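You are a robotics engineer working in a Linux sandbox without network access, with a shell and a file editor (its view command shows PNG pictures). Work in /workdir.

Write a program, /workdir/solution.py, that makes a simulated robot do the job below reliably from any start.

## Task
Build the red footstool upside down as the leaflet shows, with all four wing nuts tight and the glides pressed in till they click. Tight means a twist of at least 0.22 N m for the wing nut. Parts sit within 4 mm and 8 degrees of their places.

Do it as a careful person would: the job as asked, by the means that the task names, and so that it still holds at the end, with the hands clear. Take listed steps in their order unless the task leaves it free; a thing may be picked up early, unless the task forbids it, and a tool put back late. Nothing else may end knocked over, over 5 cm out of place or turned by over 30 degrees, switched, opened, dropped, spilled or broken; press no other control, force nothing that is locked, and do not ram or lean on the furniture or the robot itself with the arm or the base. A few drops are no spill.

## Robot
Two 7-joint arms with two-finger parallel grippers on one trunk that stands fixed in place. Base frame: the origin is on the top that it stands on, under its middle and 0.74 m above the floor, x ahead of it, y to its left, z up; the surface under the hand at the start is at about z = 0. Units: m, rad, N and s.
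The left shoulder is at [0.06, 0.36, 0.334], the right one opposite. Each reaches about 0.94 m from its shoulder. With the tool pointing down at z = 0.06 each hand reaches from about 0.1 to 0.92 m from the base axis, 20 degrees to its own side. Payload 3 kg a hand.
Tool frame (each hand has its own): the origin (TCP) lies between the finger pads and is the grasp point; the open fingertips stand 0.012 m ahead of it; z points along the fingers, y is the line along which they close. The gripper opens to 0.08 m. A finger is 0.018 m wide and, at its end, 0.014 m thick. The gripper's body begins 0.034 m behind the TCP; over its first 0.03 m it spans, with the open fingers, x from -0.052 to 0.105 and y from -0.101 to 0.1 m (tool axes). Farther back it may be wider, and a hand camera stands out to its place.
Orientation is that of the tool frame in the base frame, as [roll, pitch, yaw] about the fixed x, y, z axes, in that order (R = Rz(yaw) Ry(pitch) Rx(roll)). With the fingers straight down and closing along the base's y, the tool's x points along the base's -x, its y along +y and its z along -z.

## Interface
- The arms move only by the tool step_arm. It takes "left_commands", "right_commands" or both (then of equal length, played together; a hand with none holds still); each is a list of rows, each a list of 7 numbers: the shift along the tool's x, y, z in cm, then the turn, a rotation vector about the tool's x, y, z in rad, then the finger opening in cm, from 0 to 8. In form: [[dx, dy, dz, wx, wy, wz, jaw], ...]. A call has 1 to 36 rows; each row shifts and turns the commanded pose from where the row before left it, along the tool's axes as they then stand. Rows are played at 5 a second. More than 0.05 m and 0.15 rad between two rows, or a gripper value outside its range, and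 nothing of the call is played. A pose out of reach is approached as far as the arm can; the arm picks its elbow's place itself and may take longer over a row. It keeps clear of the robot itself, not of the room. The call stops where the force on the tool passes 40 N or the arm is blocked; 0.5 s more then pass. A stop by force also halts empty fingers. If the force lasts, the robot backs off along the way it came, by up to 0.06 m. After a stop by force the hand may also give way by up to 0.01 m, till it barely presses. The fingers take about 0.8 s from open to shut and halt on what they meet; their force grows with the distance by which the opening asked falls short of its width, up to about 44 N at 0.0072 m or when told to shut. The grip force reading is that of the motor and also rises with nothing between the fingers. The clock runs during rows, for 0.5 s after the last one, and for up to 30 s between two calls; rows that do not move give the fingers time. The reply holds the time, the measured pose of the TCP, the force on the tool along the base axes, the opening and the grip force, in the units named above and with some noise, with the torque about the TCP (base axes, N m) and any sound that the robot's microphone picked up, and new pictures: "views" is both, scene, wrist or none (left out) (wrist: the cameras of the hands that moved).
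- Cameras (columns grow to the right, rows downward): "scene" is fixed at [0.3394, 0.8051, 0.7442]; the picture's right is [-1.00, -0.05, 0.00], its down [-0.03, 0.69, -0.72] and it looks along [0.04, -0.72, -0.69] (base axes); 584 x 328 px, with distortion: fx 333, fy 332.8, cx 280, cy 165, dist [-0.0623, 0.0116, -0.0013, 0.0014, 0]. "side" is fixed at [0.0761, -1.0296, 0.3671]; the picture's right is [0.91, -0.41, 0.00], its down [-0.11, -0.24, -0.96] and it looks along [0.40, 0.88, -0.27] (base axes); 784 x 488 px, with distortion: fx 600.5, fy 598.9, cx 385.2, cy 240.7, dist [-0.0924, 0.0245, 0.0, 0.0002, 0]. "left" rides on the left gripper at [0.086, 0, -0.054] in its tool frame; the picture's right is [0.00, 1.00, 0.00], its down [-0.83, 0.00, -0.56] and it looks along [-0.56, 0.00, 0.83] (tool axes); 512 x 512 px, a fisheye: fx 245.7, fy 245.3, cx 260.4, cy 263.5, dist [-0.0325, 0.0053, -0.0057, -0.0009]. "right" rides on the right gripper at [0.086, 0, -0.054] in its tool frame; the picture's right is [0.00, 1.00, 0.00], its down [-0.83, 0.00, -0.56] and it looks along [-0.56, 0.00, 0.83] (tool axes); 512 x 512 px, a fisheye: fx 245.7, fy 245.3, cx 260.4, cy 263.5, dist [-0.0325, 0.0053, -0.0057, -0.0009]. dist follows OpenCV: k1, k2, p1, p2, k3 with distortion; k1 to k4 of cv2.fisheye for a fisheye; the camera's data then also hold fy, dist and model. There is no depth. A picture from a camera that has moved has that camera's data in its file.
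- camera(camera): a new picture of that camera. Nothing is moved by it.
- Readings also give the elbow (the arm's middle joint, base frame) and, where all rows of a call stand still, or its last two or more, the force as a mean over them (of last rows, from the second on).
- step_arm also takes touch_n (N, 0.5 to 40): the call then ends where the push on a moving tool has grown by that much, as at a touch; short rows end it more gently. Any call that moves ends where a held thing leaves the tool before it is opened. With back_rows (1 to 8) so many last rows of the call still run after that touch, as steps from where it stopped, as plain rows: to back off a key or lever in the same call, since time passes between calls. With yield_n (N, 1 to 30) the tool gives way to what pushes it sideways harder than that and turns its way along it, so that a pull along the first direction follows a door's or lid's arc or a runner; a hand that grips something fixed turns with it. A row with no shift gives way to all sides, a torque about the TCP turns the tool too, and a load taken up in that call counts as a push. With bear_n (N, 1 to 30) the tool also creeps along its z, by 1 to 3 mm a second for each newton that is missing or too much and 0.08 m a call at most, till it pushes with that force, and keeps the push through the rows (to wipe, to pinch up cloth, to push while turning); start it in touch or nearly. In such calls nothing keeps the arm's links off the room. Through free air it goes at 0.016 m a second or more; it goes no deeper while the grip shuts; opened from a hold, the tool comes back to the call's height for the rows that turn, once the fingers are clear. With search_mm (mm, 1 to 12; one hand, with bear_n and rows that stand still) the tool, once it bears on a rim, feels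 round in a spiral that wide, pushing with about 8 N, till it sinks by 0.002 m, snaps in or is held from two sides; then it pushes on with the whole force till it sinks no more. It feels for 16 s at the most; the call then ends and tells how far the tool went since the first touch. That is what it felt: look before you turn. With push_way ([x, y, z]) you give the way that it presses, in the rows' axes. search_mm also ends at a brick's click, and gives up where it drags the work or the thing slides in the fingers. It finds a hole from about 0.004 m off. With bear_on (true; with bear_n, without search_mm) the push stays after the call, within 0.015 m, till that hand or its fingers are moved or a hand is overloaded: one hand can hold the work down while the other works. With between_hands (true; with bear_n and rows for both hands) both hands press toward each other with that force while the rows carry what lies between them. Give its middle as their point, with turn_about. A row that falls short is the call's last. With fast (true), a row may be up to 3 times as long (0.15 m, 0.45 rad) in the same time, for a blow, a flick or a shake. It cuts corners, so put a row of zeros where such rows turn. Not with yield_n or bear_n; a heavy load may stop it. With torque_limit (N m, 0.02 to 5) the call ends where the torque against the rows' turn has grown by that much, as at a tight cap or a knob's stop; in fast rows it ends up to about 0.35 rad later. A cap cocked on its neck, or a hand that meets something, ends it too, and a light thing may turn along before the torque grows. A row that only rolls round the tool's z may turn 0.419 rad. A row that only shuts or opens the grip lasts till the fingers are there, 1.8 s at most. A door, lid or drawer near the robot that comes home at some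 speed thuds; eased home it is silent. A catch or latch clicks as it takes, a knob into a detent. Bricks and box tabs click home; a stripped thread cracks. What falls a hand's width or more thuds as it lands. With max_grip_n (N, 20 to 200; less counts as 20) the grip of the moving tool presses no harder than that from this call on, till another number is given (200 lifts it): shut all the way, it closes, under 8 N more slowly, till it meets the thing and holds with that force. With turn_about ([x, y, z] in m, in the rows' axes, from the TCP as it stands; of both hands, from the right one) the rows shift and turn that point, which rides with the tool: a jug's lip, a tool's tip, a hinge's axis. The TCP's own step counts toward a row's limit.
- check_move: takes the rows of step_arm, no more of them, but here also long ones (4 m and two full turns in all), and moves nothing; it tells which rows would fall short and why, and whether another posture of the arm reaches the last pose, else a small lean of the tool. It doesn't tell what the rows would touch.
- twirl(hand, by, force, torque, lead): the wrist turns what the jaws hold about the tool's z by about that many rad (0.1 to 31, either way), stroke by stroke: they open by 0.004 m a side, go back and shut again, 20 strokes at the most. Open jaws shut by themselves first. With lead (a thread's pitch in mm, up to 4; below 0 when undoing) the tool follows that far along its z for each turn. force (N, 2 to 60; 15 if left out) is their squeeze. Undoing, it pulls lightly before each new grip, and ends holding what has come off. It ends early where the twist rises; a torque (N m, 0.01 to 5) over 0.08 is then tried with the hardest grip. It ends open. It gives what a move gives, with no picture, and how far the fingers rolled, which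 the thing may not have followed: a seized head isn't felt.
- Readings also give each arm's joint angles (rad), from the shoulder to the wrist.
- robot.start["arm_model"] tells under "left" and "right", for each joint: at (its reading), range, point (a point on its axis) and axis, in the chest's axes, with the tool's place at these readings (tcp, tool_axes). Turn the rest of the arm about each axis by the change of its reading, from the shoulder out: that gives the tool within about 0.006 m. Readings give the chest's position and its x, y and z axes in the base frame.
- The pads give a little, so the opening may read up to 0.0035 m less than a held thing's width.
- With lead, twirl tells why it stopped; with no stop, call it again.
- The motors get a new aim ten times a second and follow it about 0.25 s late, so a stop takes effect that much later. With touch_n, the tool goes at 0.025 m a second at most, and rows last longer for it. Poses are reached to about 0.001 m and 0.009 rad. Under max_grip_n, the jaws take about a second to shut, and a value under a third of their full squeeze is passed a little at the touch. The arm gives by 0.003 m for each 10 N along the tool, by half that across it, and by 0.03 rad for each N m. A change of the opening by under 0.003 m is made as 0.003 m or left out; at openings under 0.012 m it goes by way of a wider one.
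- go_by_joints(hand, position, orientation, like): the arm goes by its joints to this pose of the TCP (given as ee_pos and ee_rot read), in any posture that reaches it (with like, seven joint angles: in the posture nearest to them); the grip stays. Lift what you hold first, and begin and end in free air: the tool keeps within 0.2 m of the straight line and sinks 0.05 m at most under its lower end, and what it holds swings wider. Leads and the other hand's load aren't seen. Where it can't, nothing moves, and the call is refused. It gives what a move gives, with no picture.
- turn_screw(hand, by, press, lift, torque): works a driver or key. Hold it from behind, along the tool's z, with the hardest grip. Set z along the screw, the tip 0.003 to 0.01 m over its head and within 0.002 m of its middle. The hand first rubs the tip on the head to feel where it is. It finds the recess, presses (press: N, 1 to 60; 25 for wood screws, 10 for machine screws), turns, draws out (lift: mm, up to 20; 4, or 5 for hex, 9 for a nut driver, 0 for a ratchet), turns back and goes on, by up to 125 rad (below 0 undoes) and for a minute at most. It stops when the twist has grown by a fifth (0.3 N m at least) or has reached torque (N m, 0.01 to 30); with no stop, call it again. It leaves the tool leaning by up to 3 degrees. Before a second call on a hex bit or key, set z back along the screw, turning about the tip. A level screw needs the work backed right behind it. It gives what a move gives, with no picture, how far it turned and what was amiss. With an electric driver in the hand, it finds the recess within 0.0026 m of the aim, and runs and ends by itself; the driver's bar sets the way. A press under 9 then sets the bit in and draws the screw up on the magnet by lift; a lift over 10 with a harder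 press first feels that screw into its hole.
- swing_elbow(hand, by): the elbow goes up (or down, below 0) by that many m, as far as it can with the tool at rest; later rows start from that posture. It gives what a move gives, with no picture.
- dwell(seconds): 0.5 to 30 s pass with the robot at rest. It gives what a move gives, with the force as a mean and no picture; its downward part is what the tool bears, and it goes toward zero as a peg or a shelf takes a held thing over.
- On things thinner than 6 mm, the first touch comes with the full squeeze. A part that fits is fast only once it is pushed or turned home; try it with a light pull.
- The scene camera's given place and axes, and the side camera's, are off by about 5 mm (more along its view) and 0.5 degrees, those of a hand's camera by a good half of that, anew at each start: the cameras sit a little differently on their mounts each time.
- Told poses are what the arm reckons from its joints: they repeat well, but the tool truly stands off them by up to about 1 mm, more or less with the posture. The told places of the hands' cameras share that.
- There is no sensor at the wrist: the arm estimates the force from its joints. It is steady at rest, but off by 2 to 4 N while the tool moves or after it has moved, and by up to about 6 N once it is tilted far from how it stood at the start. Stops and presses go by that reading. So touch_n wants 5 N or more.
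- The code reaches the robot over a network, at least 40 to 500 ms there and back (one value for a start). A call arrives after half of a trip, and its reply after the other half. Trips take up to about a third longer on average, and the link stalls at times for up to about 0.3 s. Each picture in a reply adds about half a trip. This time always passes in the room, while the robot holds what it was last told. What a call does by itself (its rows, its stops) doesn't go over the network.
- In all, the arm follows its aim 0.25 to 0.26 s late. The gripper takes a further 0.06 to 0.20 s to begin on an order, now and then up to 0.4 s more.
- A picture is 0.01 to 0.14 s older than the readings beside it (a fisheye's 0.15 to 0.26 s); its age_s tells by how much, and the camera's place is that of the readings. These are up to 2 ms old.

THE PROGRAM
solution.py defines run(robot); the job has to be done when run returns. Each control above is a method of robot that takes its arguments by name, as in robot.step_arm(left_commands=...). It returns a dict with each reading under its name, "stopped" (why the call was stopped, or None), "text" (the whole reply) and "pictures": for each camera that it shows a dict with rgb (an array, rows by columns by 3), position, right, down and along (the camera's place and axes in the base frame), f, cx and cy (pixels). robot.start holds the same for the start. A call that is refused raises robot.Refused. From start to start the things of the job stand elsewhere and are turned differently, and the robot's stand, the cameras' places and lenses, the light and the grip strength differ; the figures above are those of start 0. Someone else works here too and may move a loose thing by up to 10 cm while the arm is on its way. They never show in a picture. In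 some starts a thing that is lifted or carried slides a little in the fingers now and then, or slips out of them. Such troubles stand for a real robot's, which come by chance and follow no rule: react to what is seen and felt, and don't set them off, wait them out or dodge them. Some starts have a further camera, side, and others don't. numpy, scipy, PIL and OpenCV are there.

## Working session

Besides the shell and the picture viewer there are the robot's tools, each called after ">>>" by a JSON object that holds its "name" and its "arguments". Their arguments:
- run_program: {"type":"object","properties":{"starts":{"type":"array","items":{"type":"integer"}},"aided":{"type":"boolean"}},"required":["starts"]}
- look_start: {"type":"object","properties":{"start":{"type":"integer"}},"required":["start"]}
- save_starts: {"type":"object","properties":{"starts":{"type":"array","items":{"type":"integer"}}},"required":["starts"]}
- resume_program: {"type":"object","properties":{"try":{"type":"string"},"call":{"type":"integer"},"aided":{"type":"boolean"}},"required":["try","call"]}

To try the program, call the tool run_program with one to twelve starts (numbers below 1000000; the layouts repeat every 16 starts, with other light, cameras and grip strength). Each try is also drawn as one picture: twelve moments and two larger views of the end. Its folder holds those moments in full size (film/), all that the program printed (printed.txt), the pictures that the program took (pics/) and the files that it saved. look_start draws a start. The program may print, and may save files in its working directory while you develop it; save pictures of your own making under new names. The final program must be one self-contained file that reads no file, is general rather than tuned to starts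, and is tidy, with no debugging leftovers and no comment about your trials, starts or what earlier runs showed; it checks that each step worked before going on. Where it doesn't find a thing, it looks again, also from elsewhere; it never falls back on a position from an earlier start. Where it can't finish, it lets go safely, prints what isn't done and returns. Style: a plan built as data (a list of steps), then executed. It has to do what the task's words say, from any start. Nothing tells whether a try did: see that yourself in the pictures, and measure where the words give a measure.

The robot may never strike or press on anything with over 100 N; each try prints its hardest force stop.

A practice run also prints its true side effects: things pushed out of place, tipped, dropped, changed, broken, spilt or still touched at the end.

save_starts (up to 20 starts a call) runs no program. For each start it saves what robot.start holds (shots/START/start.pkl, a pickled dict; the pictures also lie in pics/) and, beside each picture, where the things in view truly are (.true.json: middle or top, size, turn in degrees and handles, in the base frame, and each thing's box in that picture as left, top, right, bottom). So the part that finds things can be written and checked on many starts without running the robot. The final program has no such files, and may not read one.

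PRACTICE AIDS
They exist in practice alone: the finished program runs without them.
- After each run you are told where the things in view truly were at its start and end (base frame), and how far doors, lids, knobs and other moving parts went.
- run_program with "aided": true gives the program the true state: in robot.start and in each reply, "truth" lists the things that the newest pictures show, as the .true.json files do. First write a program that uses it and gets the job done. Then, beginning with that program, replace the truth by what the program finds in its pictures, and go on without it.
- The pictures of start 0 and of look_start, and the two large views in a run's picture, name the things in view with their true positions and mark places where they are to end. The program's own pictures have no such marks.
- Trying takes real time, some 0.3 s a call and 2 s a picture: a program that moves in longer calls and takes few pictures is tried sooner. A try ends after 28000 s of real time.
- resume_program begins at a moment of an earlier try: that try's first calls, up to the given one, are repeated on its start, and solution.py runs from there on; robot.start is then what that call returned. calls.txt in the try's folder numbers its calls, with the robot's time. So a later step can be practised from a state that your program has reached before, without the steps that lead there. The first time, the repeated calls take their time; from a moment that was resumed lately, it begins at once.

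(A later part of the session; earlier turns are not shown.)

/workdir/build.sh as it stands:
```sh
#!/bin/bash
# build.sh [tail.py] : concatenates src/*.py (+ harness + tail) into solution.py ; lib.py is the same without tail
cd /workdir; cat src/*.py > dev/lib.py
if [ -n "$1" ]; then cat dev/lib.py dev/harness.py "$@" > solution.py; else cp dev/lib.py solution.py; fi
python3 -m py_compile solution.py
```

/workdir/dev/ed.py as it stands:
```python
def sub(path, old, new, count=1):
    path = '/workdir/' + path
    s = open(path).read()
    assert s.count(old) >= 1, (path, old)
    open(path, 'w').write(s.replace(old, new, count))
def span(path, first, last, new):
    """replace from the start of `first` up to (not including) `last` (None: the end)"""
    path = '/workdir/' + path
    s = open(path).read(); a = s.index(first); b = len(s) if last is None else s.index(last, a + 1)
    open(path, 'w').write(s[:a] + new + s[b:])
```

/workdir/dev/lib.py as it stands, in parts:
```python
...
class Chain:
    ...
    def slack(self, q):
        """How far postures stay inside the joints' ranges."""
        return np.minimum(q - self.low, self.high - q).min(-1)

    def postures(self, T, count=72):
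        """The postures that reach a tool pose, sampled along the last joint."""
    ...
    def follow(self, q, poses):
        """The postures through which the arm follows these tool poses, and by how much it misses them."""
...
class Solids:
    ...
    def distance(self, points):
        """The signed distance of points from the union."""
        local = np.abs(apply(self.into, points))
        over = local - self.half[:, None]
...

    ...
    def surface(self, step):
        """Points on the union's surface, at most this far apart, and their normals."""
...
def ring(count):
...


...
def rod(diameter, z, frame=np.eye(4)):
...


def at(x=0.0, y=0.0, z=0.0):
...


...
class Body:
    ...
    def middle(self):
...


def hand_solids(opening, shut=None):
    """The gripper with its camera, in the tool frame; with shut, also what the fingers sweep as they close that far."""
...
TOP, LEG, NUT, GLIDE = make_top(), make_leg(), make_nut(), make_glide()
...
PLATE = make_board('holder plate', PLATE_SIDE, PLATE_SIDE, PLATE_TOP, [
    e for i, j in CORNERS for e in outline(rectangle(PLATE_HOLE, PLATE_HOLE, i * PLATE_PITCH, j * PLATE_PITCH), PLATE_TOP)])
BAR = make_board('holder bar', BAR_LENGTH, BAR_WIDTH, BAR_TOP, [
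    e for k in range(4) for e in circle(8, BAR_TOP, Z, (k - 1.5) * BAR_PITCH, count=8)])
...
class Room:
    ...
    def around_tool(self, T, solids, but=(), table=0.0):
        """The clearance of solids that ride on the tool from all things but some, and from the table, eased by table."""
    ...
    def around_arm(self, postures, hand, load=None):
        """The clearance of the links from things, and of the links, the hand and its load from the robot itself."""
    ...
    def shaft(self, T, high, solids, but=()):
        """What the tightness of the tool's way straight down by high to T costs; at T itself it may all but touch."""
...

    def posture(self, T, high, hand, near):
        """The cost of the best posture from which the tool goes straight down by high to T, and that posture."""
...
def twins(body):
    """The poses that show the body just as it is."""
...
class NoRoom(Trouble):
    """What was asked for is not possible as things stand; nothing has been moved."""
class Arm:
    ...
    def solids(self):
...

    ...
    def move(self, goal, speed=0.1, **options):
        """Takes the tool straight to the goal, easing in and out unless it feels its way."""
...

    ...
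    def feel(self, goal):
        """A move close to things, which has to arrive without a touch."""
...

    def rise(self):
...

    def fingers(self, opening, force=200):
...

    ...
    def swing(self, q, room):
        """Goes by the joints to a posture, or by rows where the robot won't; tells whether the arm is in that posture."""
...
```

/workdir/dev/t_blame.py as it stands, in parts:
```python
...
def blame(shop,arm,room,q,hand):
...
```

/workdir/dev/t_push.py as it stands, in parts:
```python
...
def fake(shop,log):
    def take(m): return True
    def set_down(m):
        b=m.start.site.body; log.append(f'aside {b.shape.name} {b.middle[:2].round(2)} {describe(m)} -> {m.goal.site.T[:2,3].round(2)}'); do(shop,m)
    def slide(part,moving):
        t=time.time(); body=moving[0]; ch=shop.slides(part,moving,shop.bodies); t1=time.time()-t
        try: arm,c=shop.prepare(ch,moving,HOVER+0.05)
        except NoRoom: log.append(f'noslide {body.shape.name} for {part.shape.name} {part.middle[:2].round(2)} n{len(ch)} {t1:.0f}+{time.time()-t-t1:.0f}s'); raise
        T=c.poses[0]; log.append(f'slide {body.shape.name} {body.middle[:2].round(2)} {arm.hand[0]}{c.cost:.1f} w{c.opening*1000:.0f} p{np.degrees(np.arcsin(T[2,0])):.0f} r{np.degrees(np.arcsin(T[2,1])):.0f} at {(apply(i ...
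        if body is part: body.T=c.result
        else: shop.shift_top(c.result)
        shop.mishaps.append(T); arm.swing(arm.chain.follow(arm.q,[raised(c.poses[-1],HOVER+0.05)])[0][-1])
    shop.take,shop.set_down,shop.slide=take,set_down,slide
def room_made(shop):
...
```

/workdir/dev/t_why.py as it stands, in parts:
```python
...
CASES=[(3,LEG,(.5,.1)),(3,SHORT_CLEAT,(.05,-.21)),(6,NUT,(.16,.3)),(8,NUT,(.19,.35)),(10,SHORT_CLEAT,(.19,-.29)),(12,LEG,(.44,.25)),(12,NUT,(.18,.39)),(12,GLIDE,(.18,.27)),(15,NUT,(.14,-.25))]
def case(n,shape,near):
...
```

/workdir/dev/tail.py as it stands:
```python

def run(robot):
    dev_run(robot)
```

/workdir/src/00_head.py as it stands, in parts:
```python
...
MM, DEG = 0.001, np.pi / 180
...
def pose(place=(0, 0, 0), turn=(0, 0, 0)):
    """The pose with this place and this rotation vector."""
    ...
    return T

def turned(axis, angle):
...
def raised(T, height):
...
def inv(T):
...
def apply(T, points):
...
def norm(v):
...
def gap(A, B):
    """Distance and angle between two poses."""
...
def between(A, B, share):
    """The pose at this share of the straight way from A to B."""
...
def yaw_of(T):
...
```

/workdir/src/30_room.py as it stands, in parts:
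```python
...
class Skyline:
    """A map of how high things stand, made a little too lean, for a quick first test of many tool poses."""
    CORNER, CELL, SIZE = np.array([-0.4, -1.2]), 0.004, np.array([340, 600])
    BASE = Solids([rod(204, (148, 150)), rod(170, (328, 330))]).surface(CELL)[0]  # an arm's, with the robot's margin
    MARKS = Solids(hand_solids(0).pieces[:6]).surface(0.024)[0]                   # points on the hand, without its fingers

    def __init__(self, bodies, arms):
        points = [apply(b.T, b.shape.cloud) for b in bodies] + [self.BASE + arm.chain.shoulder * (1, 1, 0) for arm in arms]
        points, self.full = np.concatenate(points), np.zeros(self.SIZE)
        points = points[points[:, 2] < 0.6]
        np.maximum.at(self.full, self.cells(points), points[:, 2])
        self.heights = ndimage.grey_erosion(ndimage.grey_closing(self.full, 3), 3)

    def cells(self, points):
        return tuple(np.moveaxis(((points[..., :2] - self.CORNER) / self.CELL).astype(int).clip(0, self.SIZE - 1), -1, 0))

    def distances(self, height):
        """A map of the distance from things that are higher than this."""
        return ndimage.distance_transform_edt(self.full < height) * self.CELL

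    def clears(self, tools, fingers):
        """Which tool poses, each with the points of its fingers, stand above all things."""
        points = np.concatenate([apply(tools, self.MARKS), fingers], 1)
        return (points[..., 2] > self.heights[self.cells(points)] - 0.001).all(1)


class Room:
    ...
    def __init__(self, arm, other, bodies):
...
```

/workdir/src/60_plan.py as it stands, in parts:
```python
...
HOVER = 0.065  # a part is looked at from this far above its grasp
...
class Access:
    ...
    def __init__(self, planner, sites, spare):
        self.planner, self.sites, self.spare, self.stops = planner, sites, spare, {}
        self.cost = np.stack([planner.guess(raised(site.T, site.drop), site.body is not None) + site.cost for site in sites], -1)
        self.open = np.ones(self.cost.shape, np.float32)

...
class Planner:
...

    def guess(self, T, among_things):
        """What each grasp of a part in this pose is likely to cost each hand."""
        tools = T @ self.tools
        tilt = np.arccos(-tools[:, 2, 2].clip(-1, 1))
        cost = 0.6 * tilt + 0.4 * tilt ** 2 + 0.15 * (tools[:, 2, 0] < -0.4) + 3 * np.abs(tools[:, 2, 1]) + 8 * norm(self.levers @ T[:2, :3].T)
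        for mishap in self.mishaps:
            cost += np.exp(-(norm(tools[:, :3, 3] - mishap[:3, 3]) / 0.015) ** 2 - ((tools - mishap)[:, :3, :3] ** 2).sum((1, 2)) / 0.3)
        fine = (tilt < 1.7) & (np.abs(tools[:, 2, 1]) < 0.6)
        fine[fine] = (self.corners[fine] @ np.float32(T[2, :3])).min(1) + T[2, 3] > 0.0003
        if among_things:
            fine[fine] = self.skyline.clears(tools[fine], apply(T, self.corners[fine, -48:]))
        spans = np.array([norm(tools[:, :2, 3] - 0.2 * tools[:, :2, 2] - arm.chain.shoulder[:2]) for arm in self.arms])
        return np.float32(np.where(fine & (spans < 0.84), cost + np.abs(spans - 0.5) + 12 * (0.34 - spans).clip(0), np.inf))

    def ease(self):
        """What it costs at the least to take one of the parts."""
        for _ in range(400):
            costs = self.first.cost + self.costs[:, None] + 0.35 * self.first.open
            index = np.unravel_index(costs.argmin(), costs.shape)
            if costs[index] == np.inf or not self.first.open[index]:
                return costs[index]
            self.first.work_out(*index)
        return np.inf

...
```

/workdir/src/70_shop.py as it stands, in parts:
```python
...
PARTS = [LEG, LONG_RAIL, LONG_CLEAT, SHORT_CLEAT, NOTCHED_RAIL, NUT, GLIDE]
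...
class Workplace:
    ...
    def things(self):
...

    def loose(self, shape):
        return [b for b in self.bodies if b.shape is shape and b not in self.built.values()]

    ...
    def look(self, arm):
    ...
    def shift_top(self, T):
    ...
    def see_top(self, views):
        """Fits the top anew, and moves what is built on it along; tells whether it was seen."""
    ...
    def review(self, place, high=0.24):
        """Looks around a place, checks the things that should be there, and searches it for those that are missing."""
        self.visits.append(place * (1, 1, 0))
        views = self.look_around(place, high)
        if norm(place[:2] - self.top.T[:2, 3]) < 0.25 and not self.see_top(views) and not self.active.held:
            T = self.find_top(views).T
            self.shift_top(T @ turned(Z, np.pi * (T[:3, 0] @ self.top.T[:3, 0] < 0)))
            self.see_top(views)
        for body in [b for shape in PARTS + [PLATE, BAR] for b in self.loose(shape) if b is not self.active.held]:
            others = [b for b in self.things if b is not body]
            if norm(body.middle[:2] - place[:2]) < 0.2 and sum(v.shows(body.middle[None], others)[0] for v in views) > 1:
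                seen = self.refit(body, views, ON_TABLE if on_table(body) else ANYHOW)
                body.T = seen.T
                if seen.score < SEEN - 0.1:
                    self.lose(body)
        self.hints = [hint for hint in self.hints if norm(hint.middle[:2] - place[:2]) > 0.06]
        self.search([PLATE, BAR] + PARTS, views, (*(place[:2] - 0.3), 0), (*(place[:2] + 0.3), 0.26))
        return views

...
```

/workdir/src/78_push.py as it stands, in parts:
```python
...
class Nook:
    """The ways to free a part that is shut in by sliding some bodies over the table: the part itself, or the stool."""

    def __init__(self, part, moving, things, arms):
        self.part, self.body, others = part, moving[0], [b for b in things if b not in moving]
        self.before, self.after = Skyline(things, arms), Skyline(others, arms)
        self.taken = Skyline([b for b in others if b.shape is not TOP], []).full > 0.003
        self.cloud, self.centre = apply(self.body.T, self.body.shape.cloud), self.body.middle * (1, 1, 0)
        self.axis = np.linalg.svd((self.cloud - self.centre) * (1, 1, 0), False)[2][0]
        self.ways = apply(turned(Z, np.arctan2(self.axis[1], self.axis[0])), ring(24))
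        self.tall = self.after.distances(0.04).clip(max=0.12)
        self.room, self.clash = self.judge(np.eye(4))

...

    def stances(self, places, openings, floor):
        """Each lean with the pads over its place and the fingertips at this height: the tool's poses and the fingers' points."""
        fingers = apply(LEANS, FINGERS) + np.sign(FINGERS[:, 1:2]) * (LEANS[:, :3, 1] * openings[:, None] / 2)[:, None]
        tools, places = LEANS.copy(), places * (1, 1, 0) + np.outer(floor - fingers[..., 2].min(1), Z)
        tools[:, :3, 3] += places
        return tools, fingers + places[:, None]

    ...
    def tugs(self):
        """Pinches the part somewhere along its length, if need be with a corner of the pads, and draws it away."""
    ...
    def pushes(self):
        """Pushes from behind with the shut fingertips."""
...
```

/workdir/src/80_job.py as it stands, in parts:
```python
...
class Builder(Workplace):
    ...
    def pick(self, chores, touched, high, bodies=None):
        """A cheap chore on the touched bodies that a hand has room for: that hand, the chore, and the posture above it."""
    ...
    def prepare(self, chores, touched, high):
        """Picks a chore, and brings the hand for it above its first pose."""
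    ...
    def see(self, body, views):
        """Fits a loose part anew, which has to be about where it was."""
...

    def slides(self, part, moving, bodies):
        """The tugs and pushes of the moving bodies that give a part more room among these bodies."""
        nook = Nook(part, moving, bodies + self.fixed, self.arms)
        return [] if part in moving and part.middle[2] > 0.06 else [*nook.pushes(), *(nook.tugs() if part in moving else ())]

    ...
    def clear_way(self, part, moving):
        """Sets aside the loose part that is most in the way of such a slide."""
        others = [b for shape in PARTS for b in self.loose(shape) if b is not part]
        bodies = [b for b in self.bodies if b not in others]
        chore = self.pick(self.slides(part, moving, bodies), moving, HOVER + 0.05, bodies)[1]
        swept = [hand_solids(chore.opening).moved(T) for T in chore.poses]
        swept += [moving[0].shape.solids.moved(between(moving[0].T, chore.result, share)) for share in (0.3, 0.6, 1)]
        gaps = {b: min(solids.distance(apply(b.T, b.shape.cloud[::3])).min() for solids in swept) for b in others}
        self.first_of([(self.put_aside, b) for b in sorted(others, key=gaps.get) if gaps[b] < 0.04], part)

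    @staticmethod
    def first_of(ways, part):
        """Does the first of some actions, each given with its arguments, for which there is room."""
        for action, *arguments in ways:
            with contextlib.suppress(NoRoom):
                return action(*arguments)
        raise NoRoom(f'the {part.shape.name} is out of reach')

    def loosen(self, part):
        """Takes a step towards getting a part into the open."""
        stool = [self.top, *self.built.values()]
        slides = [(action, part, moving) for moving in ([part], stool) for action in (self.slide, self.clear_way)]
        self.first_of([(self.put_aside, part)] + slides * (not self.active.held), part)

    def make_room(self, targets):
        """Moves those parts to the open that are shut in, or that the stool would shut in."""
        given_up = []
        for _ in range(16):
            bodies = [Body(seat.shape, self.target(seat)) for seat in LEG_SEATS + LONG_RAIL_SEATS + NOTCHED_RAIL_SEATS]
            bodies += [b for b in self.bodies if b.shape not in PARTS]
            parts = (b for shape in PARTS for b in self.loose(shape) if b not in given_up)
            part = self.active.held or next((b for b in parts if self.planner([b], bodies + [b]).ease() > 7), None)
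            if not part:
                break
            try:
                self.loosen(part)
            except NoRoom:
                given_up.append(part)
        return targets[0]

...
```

View /workdir/pics/tmp.png

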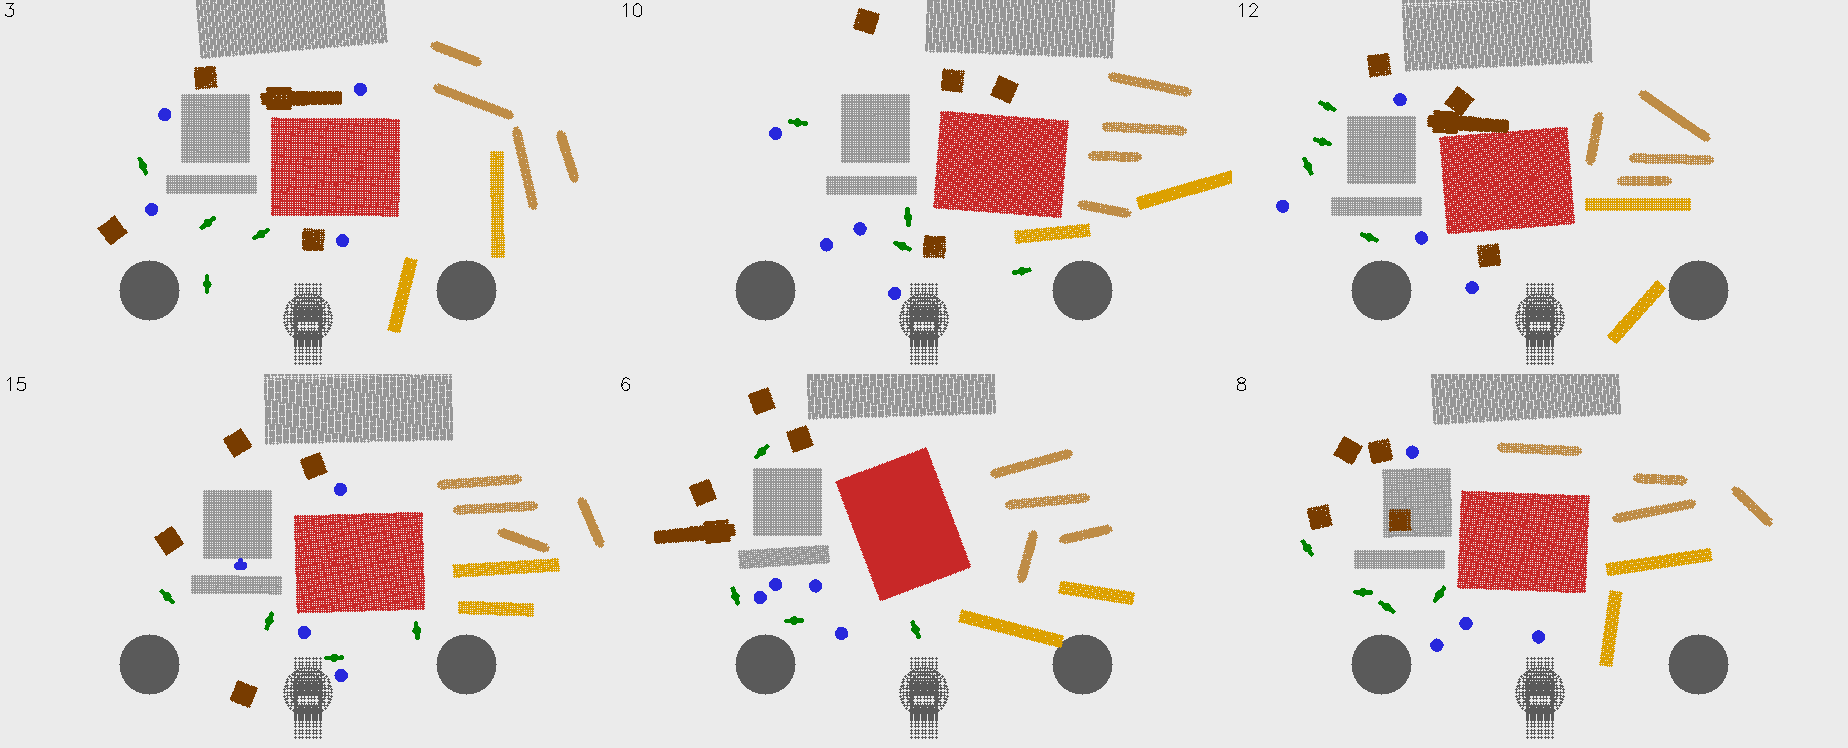

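```bash
cd /workdir; cp -r src src_old_1530; cat > /tmp/e.py <<'EOF'
from ed import *
sub('src/30_room.py', "rod(170, (328, 330))])", "rod(170, (328, 330)), rod(200, (88, 90), at(-80))])")
sub('src/30_room.py', ".surface(CELL)[0]  # an arm's, with the robot's margin", ".surface(CELL)[0]  # with the robot's margin")
sub('src/30_room.py', ".surface(0.024)[0]                   # points", ".surface(0.024)[0]  # points")
sub('src/60_plan.py', "site.body is not None) + site.cost", "site.body and planner.skyline) + site.cost")
sub('src/60_plan.py', '''    def guess(self, T, among_things):
        """What each grasp of a part in this pose is likely to cost each hand."""''', '''    def guess(self, T, skyline):
        """What each grasp of a part in this pose is likely to cost each hand, among the things of a skyline if one is given."""''')
sub('src/60_plan.py', '''        if among_things:
            fine[fine] = self.skyline.clears''', '''        if skyline:
            fine[fine] = skyline.clears''')
sub('src/60_plan.py', '''    def ease(self):''', '''    def hardship(self, body, skyline):
        """How hard a part is likely to be to take: the more and the cheaper the grasps, the less."""
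        return -np.log(sum(np.exp(-self.guess(T, skyline) - self.costs).sum() for T in twins(body)) + 1e-4)

    def ease(self):''')
span('src/78_push.py', '    def __init__(self, part, moving, things, arms):', '    def stances', '''    def __init__(self, planner, moving, things):
        self.planner, self.part, self.body, self.moving = planner, planner.bodies[0], moving[0], moving
        self.others = [b for b in things if b not in moving]
        self.before, self.after = Skyline(things, planner.arms), Skyline(self.others, planner.arms)
        self.taken = Skyline([b for b in self.others if b.shape is not TOP], []).full > 0.003
        self.cloud, self.centre = apply(self.body.T, self.body.shape.cloud), self.body.middle * (1, 1, 0)
        self.axis = np.linalg.svd((self.cloud - self.centre) * (1, 1, 0), False)[2][0]
        self.ways = apply(turned(Z, np.arctan2(self.axis[1], self.axis[0])), ring(24))
        self.tall, self.judged = self.after.distances(0.04).clip(max=0.12), {}

    def clash(self, shift):
        """On how many cells of the map this shift runs into things."""
        cells = self.after.cells(apply(shift, self.cloud))
        return len(np.unique(np.ravel_multi_index(cells, Skyline.SIZE)[self.taken[cells]]))

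    def hardship(self, shift):
        """How hard the part is to take after this shift, and how far from the open."""
        key, moved = (shift[:2] * (50, 50, 0, 250)).round().astype(int).tobytes(), [Body(b.shape, shift @ b.T) for b in self.moving]
        if key not in self.judged and self.body is self.part:
            room = self.tall[self.after.cells(apply(shift, self.cloud))]
            self.judged[key] = self.planner.hardship(moved[0], self.after) - 25 * (room.mean() + room.max()) + 20 * max(0, 0.1 - moved[0].middle[0])
        elif key not in self.judged:
            skyline = Skyline([b for b in self.others if b is not self.part] + moved, self.planner.arms)
            self.judged[key] = self.planner.hardship(self.part, skyline) + 10 * norm(moved[0].T[:2, 3] - (0.38, 0))
        return self.judged[key]

    def slides(self, point, way, swing):
        """The useful slides of a point along a way, with a turn by swing for each m: the cost, shift and result of each."""
        for length in (0.025, 0.045, 0.07, 0.1, 0.15):
            shifts = [pose(point + way * s, Z * swing * s) @ pose(-point) for s in np.arange(length, 0, -0.02)]
            if max(map(self.clash, shifts)) > self.clash(np.eye(4)) + 2 or abs(swing * length) > 0.6:
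                return
            gain = self.hardship(np.eye(4)) - self.hardship(shifts[0])
            if gain > (0.6 if self.body is self.part else 2):
                yield 20 - gain + length * (12 if self.body is self.part else 60), way * length, shifts[0] @ self.body.T

''')
span('src/80_job.py', '    def slides(self, part, moving, bodies):', '    @staticmethod\n    def first_of', '''    def best_slide(self, part, bodies):
        """The best tug or push, of a part or of the stool that shuts it in, among these bodies; and the bodies that it moves."""
        planner, options = self.planner([part], bodies), []
        for moving in [[part]] * (part.middle[2] < 0.06) + [[self.top, *self.built.values()]]:
            nook = Nook(planner, moving, bodies + self.fixed)
            with contextlib.suppress(NoRoom):
                chore = self.pick([*nook.pushes(), *(nook.tugs() if part in moving else ())], moving, HOVER + 0.05, bodies)[1]
                options.append((chore, moving))
        if not options:
            raise NoRoom(f'the {part.shape.name} cannot be slid free')
        return min(options, key=lambda option: option[0].cost)

    def slide(self, part):
        """Slides a part, or the stool that shuts it in, over the table, and looks where they have got to."""
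        chore, moving = self.best_slide(part, self.bodies)
        body, T = moving[0], moving[0].T
        arm = self.prepare([chore], moving, HOVER + 0.05)[0]
        self.see(body, [self.look(arm)]) if body is part else self.see_top([self.look(arm)])
        if norm(apply(body.T, body.shape.cloud) - apply(T, body.shape.cloud)).max() < 0.003:
            arm.feel(chore.poses[0])
            arm.fingers(0, 20)
            arm.move(raised(chore.poses[-1], 0.001), 0.025, touch_n=12 if body is part else 28)
            arm.fingers(chore.opening and chore.opening + 0.004)
            arm.rise()
            self.mishaps.append(chore.poses[0])
            if body is part:
                body.T = chore.result
            else:
                self.shift_top(chore.result)
            self.review(body.middle, 0.24)

    def clear_from(self, part, solids, within):
        """Sets aside the other loose part that is nearest to some solids, if it is within this distance of them."""
        others = [b for shape in PARTS for b in self.loose(shape) if b is not part]
        gaps = {b: min(solid.distance(apply(b.T, b.shape.cloud[::3])).min() for solid in solids) for b in others}
        self.first_of([(self.put_aside, b) for b in sorted(others, key=gaps.get) if gaps[b] < within], part)

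    def clear_way(self, part):
        """Sets aside the loose part that is most in the way of the best slide."""
        chore, moving = self.best_slide(part, [b for b in self.bodies if b is part or b not in self.loose(*PARTS)])
        swept = [hand_solids(chore.opening).moved(T) for T in chore.poses]
        self.clear_from(part, swept + [moving[0].shape.solids.moved(between(moving[0].T, chore.result, s)) for s in (0.3, 0.6, 1)], 0.03)

''')
span('src/80_job.py', '''        stool = [self.top, *self.built.values()]
        slides = [''', '    def make_room', '''        ways = [(self.clear_from, part, [part.shape.solids.moved(part.T)], 0.06), (self.clear_way, part), (self.slide, part)]
        self.first_of([(self.put_aside, part)] + ways * (not self.active.held), part)

''')
sub('src/80_job.py', "others = [b for shape in PARTS for b in self.loose(shape) if b is not part]\n        gaps", "others = [b for b in self.loose(*PARTS) if b is not part]\n        gaps")
sub('src/80_job.py', "parts = (b for shape in PARTS for b in self.loose(shape) if b not in given_up)", "parts = (b for b in self.loose(*PARTS) if b not in given_up)")
sub('src/70_shop.py', '''    def loose(self, shape):
        return [b for b in self.bodies if b.shape is shape and b not in self.built.values()]''', '''    def loose(self, *shapes):
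        return [b for shape in shapes for b in self.bodies if b.shape is shape and b not in self.built.values()]''')
sub('src/70_shop.py', "[b for shape in PARTS + [PLATE, BAR] for b in self.loose(shape) if b is not self.active.held]", "[b for b in self.loose(*PARTS, PLATE, BAR) if b is not self.active.held]")
span('dev/t_push.py', '    def slide(part,moving):', '    shop.take,', '''    def slide(part):
        t=time.time()
        try: c,moving=shop.best_slide(part,shop.bodies)
        except NoRoom: log.append(f'noslide {part.shape.name} {part.middle[:2].round(2)} {time.time()-t:.0f}s'); raise
        body=moving[0]; arm,c=shop.prepare([c],moving,HOVER+0.05)
        T=c.poses[0]; log.append(f'slide {body.shape.name} {body.middle[:2].round(2)} {arm.hand[0]}{c.cost:.1f} w{c.opening*1000:.0f} p{np.degrees(np.arcsin(T[2,0])):.0f} r{np.degrees(np.arcsin(T[2,1])):.0f} at {(apply(inv(body.T),apply(T,Z*0.01))*1000).round()} by {((c.poses[-1]-T)[:2,3]*1000).round()} turn {gap(body.T,c.result)[1]/DEG:.0f} {time.time()-t:.0f}s')
        if body is part: body.T=c.result
        else: shop.shift_top(c.result)
        shop.mishaps.append(T); arm.swing(arm.chain.follow(arm.q,[raised(c.poses[-1],HOVER+0.05)])[0][-1])
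''')
EOF
cd dev; PYTHONPATH=. python3 /tmp/e.py; cd ..; ./build.sh dev/tail.py; cd dev; export OMP_NUM_THREADS=1; (timeout 550 python3 t_push.py 3 15 6 > /tmp/a.txt 2>&1 &  timeout 550 python3 t_push.py 10 12 8 > /tmp/b.txt 2>&1; wait); cat /tmp/a.txt /tmp/b.txt
```

```text
Traceback (most recent call last):
  File "/workdir/dev/t_push.py", line 25, in <module>
    t=time.time(); log=room_made(shop_of(n)); print(n,f'{time.time()-t:.0f}s','\n    '.join(log),flush=True)
                       ~~~~~~~~~^^^^^^^^^^^^
  File "/workdir/dev/t_push.py", line 20, in room_made
    try: shop.make_room([TOP]); break
         ~~~~~~~~~~~~~~^^^^^^^
  File "/workdir/dev/lib.py", line 2191, in make_room
    self.loosen(part)
    ~~~~~~~~~~~^^^^^^
  File "/workdir/dev/lib.py", line 2178, in loosen
    self.first_of([(self.put_aside, part)] + ways * (not self.active.held), part)
    ~~~~~~~~~~~~~^^^^^^^^^^^^^^^^^^^^^^^^^^^^^^^^^^^^^^^^^^^^^^^^^^^^^^^^^^^^^^^^
  File "/workdir/dev/lib.py", line 2172, in first_of
    return action(*arguments)
  File "/workdir/dev/lib.py", line 2163, in clear_way
    chore, moving = self.best_slide(part, [b for b in self.bodies if b is part or b not in self.loose(*PARTS)])
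                    ~~~~~~~~~~~~~~~^^^^^^^^^^^^^^^^^^^^^^^^^^^^^^^^^^^^^^^^^^^^^^^^^^^^^^^^^^^^^^^^^^^^^^^^^^^^
  File "/workdir/dev/lib.py", line 2127, in best_slide
    for moving in [[part]] * (part.middle[2] < 0.06) + [[self.top, *self.built.values()]]:
                  ~~~~~~~~~^~~~~~~~~~~~~~~~~~~~~~~~~
TypeError: can't multiply sequence by non-int of type 'numpy.bool'
Traceback (most recent call last):
  File "/workdir/dev/t_push.py", line 25, in <module>
    t=time.time(); log=room_made(shop_of(n)); print(n,f'{time.time()-t:.0f}s','\n    '.join(log),flush=True)
                       ~~~~~~~~~^^^^^^^^^^^^
  File "/workdir/dev/t_push.py", line 20, in room_made
    try: shop.make_room([TOP]); break
         ~~~~~~~~~~~~~~^^^^^^^
  File "/workdir/dev/lib.py", line 2191, in make_room
    self.loosen(part)
    ~~~~~~~~~~~^^^^^^
  File "/workdir/dev/lib.py", line 2178, in loosen
    self.first_of([(self.put_aside, part)] + ways * (not self.active.held), part)
    ~~~~~~~~~~~~~^^^^^^^^^^^^^^^^^^^^^^^^^^^^^^^^^^^^^^^^^^^^^^^^^^^^^^^^^^^^^^^^
  File "/workdir/dev/lib.py", line 2172, in first_of
    return action(*arguments)
  File "/workdir/dev/lib.py", line 2163, in clear_way
    chore, moving = self.best_slide(part, [b for b in self.bodies if b is part or b not in self.loose(*PARTS)])
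                    ~~~~~~~~~~~~~~~^^^^^^^^^^^^^^^^^^^^^^^^^^^^^^^^^^^^^^^^^^^^^^^^^^^^^^^^^^^^^^^^^^^^^^^^^^^^
  File "/workdir/dev/lib.py", line 2127, in best_slide
    for moving in [[part]] * (part.middle[2] < 0.06) + [[self.top, *self.built.values()]]:
                  ~~~~~~~~~^~~~~~~~~~~~~~~~~~~~~~~~~
TypeError: can't multiply sequence by non-int of type 'numpy.bool'
```

```bash
cd /workdir; cat > /tmp/e.py <<'EOF'
from ed import *
sub('src/80_job.py', "[[part]] * (part.middle[2] < 0.06)", "[[part]] * bool(part.middle[2] < 0.06)")
EOF
cd dev; PYTHONPATH=. python3 /tmp/e.py; cd ..; ./build.sh dev/tail.py; cd dev; export OMP_NUM_THREADS=1; (timeout 550 python3 t_push.py 3 15 6 > /tmp/a.txt 2>&1 &  timeout 550 python3 t_push.py 10 12 8 > /tmp/b.txt 2>&1; wait); cat /tmp/a.txt /tmp/b.txt | cut -c1-220
```

```text
3 87s aside glide [ 0.52 -0.12] l1.2 x-0 z9 p180 SPOT tilt180 z22 -> [0.54 0.54]
    aside leg [0.54 0.23] l0.3 x0 z152 p-0 SPOT tilt0 z0 -> [0.6 0.4]
    slide leg [0.5  0.02] l12.0 w0 p15 r0 at [  8. -52.   7.] by [40. -0.] turn 12 18s
    slide short cleat [ 0.05 -0.21] l11.9 w0 p-25 r0 at [-102.    0.    9.] by [-149.   36.] turn 0 8s
15 38s aside glide [ 0.46 -0.07] l0.7 x0 z24 p-0 SPOT tilt0 z0 -> [0.58 0.48]
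    slide top [ 0.29 -0.12] l16.5 w0 p-0 r0 at [  67. -140.   30.] by [73.  2.] turn 9 7s
6 57s aside glide [0.24 0.25] r0.9 x0 z24 p-0 SPOT tilt0 z0 -> [ 0.46 -0.56]
    aside glide [0.13 0.19] r0.3 x0 z24 p-0 SPOT tilt0 z0 -> [ 0.6  -0.48]
    aside glide [0.24 0.34] r2.0 x-0 z9 p180 SPOT tilt180 z22 -> [ 0.52 -0.5 ]
    slide wing nut [0.16 0.3 ] r7.6 w37 p-33 r0 at [ 4.  4. 10.] by [ 51. -47.] turn 0 9s
10 60s aside notched rail [ 0.24 -0.41] r5.3 x-40 z30 p50 SPOT tilt0 z0 -> [0.32 0.3 ]
    aside wing nut [ 0.1  -0.22] l2.5 x0 z15 p-20 SPOT tilt0 z0 -> [0.46 0.56]
    aside leg [ 0.52 -0.18] l0.8 x0 z152 p-0 SPOT tilt0 z0 -> [0.54 0.26]
    aside leg [ 0.54 -0.07] l0.5 x0 z152 p-0 SPOT tilt0 z0 -> [0.6  0.48]
    slide top [ 0.35 -0.17] l16.4 w0 p-0 r0 at [  67. -140.   30.] by [73. -6.] turn 9 11s
12 193s aside leg [0.49 0.18] l0.4 x0 z152 p-0 SPOT tilt0 z0 -> [0.56 0.54]
    aside glide [0.49 0.32] r1.1 x0 z25 p-10 SPOT tilt0 z0 -> [ 0.6 -0.4]
    slide leg [0.44 0.16] r11.6 w0 p15 r0 at [-55.  -9.   7.] by [60. -5.] turn 22 11s
    noslide wing nut [0.18 0.39] 6s
    aside leg [0.45 0.16] r2.5 x-0 z44 p-95 SPOT tilt95 z27 -> [ 0.54 -0.57]
    aside long cleat [ 0.25 -0.22] r3.7 x95 z14 p-10 SPOT tilt0 z0 -> [ 0.26 -0.52]
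    aside leg [0.14 0.12] r1.2 x0 z152 p-0 SPOT tilt0 z0 -> [ 0.6  -0.32]
    aside notched rail [ 0.4  -0.12] r1.7 x-30 z30 p20 SPOT tilt0 z0 -> [ 0.18 -0.58]
    slide top [0.31 0.07] r23.7 w0 p-0 r0 at [-168. -100.   30.] by [  4. -48.] turn 6 19s
8 91s aside wing nut [0.22 0.4 ] r4.6 x0 z15 p-20 SPOT tilt0 z0 -> [ 0.6  -0.52]
    aside wing nut [0.22 0.23] r0.6 x0 z14 p10 SPOT tilt0 z0 -> [ 0.54 -0.58]
    slide wing nut [0.19 0.35] r19.7 w41 p-25 r-11 at [-0.  0. 16.] by [53. 46.] turn 0 19s
```

```bash
cd /workdir; cat > /tmp/e.py <<'EOF'
from ed import *
sub('src/78_push.py', '''.full > 0.003
''', '''.full > 0.003
        self.taken[:self.after.cells(-0.03 * X)[0]] = True
''')
sub('src/78_push.py', " + 20 * max(0, 0.1 - moved[0].middle[0])", "")
EOF
cd dev; PYTHONPATH=. python3 /tmp/e.py; cd ..; ./build.sh dev/tail.py; cd dev; export OMP_NUM_THREADS=1
cat > t_blame2.py <<'EOF'
from t_blame import *
for k in map(int,sys.argv[1:]):
    c=CASES[k]
    shop,body,stays=case(*c); pl=shop.planner([body],stays); nook=Nook(pl,[body],stays+shop.fixed)
    ch=[*nook.pushes(),*nook.tugs()]; print(c[0],body.shape.name,len(ch),'now',nook.hardship(np.eye(4)))
    for x in sorted(ch,key=lambda c:c.cost)[::max(1,len(ch)//14)]:
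        T=x.poses[0]; solids=hand_solids(x.opening); out=[]
        room=shop.room(shop.arms[0],stays)
        out.append('tool %.0f'%(1000*min(room.around_tool(P,solids,[body]) for P in x.poses)))
        out.append('shaft %.1f'%room.shaft(T,0.115,solids,[]))
        for arm in shop.arms:
            room=shop.room(arm,stays); s,q=room.posture(T,0.115,solids,arm.q)
            qs=arm.chain.postures(T,48); qs=qs[arm.chain.slack(qs)>0.06]
            out.append(f'{arm.hand[0]} {s:.1f} n{len(qs)}'+(' %s %.0f'%(lambda k,v:(k,v*1000))(*blame(shop,arm,room,qs[room.around_arm(qs,solids).argmax()],solids)) if len(qs) else ''))
            if q is not None:
                way,miss=arm.chain.follow(q,[raised(T,0.057)]+x.poses); out.append('way %.0f %.2f %.0f'%(miss*1000,arm.chain.slack(way).min(),1000*room.around_arm(way,solids).min()))
        print(f'  {x.cost:.1f} w{x.opening*1000:.0f} y{yaw_of(T)/DEG:.0f} p{np.degrees(np.arcsin(T[2,0])):.0f} r{np.degrees(np.arcsin(T[2,1])):.0f} z{T[2,3]*1000:.0f} by {((x.poses[-1]-T)[:2,3]*1000).round()}',*out)
EOF
python3 t_blame2.py 6 1
```

```text
12 wing nut 487 now 7.784506104814384
  7.4 w36 y30 p-25 r0 z18 by [ 16. 149.] tool 4 shaft 0.6 l inf n11 hand-ownbase -1 r inf n0
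  9.9 w37 y15 p-33 r20 z29 by [ 16. 149.] tool -1 shaft inf l inf n4 hand-ownbase 5 r inf n0
  10.7 w30 y45 p-33 r-10 z23 by [-23. 148.] tool -6 shaft inf l inf n4 hand-ownbase 10 r inf n0
  11.4 w25 y60 p-33 r-10 z23 by [19. 16.] tool -4 shaft inf l inf n3 hand-ownbase -3 r inf n0
  12.1 w36 y30 p-33 r0 z28 by [16. 42.] tool -0 shaft inf l inf n0 r inf n0
  12.6 w47 y-0 p-25 r22 z31 by [10. 99.] tool 3 shaft 0.9 l inf n0 r inf n0
  13.0 w36 y30 p-33 r0 z28 by [ 5. 45.] tool -0 shaft inf l inf n0 r inf n0
  13.3 w26 y45 p-33 r10 z23 by [23. 10.] tool -2 shaft inf l inf n4 hand-ownbase -1 r inf n0
  13.7 w50 y-15 p-25 r22 z32 by [36. 93.] tool 3 shaft 0.6 l inf n0 r inf n0
  14.0 w49 y-15 p-25 r11 z25 by [23. -9.] tool 2 shaft 0.5 l inf n8 hand-ownbase -1 r inf n0
  14.4 w37 y-0 p-33 r20 z29 by [ 5. 45.] tool -0 shaft inf l inf n6 hand-ownbase 4 r inf n0
  14.7 w42 y15 p-33 r10 z24 by [-11.  69.] tool -4 shaft inf l inf n2 l4-own -44 r inf n0
  15.2 w50 y-15 p-25 r22 z32 by [19. 16.] tool 3 shaft 0.9 l inf n0 r inf n0
  15.7 w0 y15 p-33 r0 z28 by [  8. -50.] tool -1 shaft 0.4 l inf n0 r inf n0
  16.3 w0 y15 p-33 r-10 z30 by [  8. -50.] tool -2 shaft inf l inf n0 r inf n0
3 short cleat 78 now 6.02565213850268
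  8.9 w0 y75 p-33 r10 z21 by [17. 71.] tool 3 shaft 0.2 l inf n31 hand-otherbase 3 way 0 0.28 -2 r inf n1 l4-own -45
  9.6 w0 y75 p-33 r20 z23 by [17. 71.] tool 0 shaft 0.5 l 1.4 n28 hand-otherbase 3 way 0 0.33 -42 r inf n3 l4-own -24
  10.3 w0 y90 p-33 r0 z18 by [11. 47.] tool 4 shaft 0.1 l inf n33 hand-otherbase -3 way 1 0.29 -58 r inf n1 l4-own -41
  10.5 w0 y-60 p45 r0 z18 by [11. 47.] tool 4 shaft 0.4 l inf n24 hand-otherbase -14 way 0 0.73 -22 r inf n10 hand-ownbase -14 way 41 0.06 -22
  11.6 w0 y75 p-33 r10 z21 by [11. 47.] tool 3 shaft 0.2 l inf n31 hand-otherbase 3 way 0 0.34 -1 r inf n1 l4-own -45
  11.7 w0 y120 p-25 r0 z18 by [11. 47.] tool 4 shaft 0.6 l inf n25 thing-l4 -12 way 0 0.32 -54 r inf n6 thing-l4 -11
  11.9 w0 y-60 p33 r0 z18 by [11. 47.] tool 3 shaft 0.1 l inf n33 hand-otherbase -10 way 0 0.86 -34 r inf n7 hand-ownbase -10 way 0 0.09 -10
  12.2 w0 y60 p-33 r20 z23 by [11. 47.] tool 0 shaft inf l inf n16 hand-otherbase 2 way 0 0.35 -19 r inf n4 hand-ownbase 2
  13.3 w0 y75 p-15 r0 z17 by [ 7. 27.] tool 3 shaft 0.6 l inf n18 thing-l4 -22 way 0 0.57 -47 r inf n19 hand-ownbase -11
  13.5 w0 y-105 p25 r0 z18 by [ 7. 27.] tool 3 shaft 0.6 l inf n48 hand-otherbase -16 way 4 0.20 -16 r inf n9 hand-ownbase -16
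  13.5 w0 y120 p-25 r0 z18 by [ 7. 27.] tool 4 shaft 0.6 l inf n25 thing-l4 -12 way 0 0.38 -46 r inf n6 thing-l4 -11
  13.7 w0 y-60 p45 r0 z18 by [ 7. 27.] tool 4 shaft 0.4 l inf n24 hand-otherbase -14 way 0 0.77 -14 r inf n10 hand-ownbase -14 way 41 0.06 -14
  14.0 w0 y90 p-25 r11 z21 by [ 7. 27.] tool 3 shaft 0.6 l inf n35 hand-otherbase -7 way 0 0.36 -23 r inf n4 thing-l5 -15
  14.9 w0 y-165 p45 r-8 z20 by [-11. -47.] tool -4 shaft inf l 1.4 n18 thing-l6 3 way 0 0.90 1 r 1.8 n16 thing-l6 3 way 0 0.15 -7
  16.7 w0 y75 p-33 r20 z23 by [-11. -47.] tool 0 shaft 0.2 l inf n13 thing-l5 -14 way 0 0.49 -14 r inf n9 thing-l5 -14 way 0 0.10 -36
  24.4 w0 y60 p-33 r20 z23 by [ 7. 27.] tool 0 shaft inf l inf n16 hand-otherbase 2 way 0 0.40 -11 r inf n4 hand-ownbase 2
```

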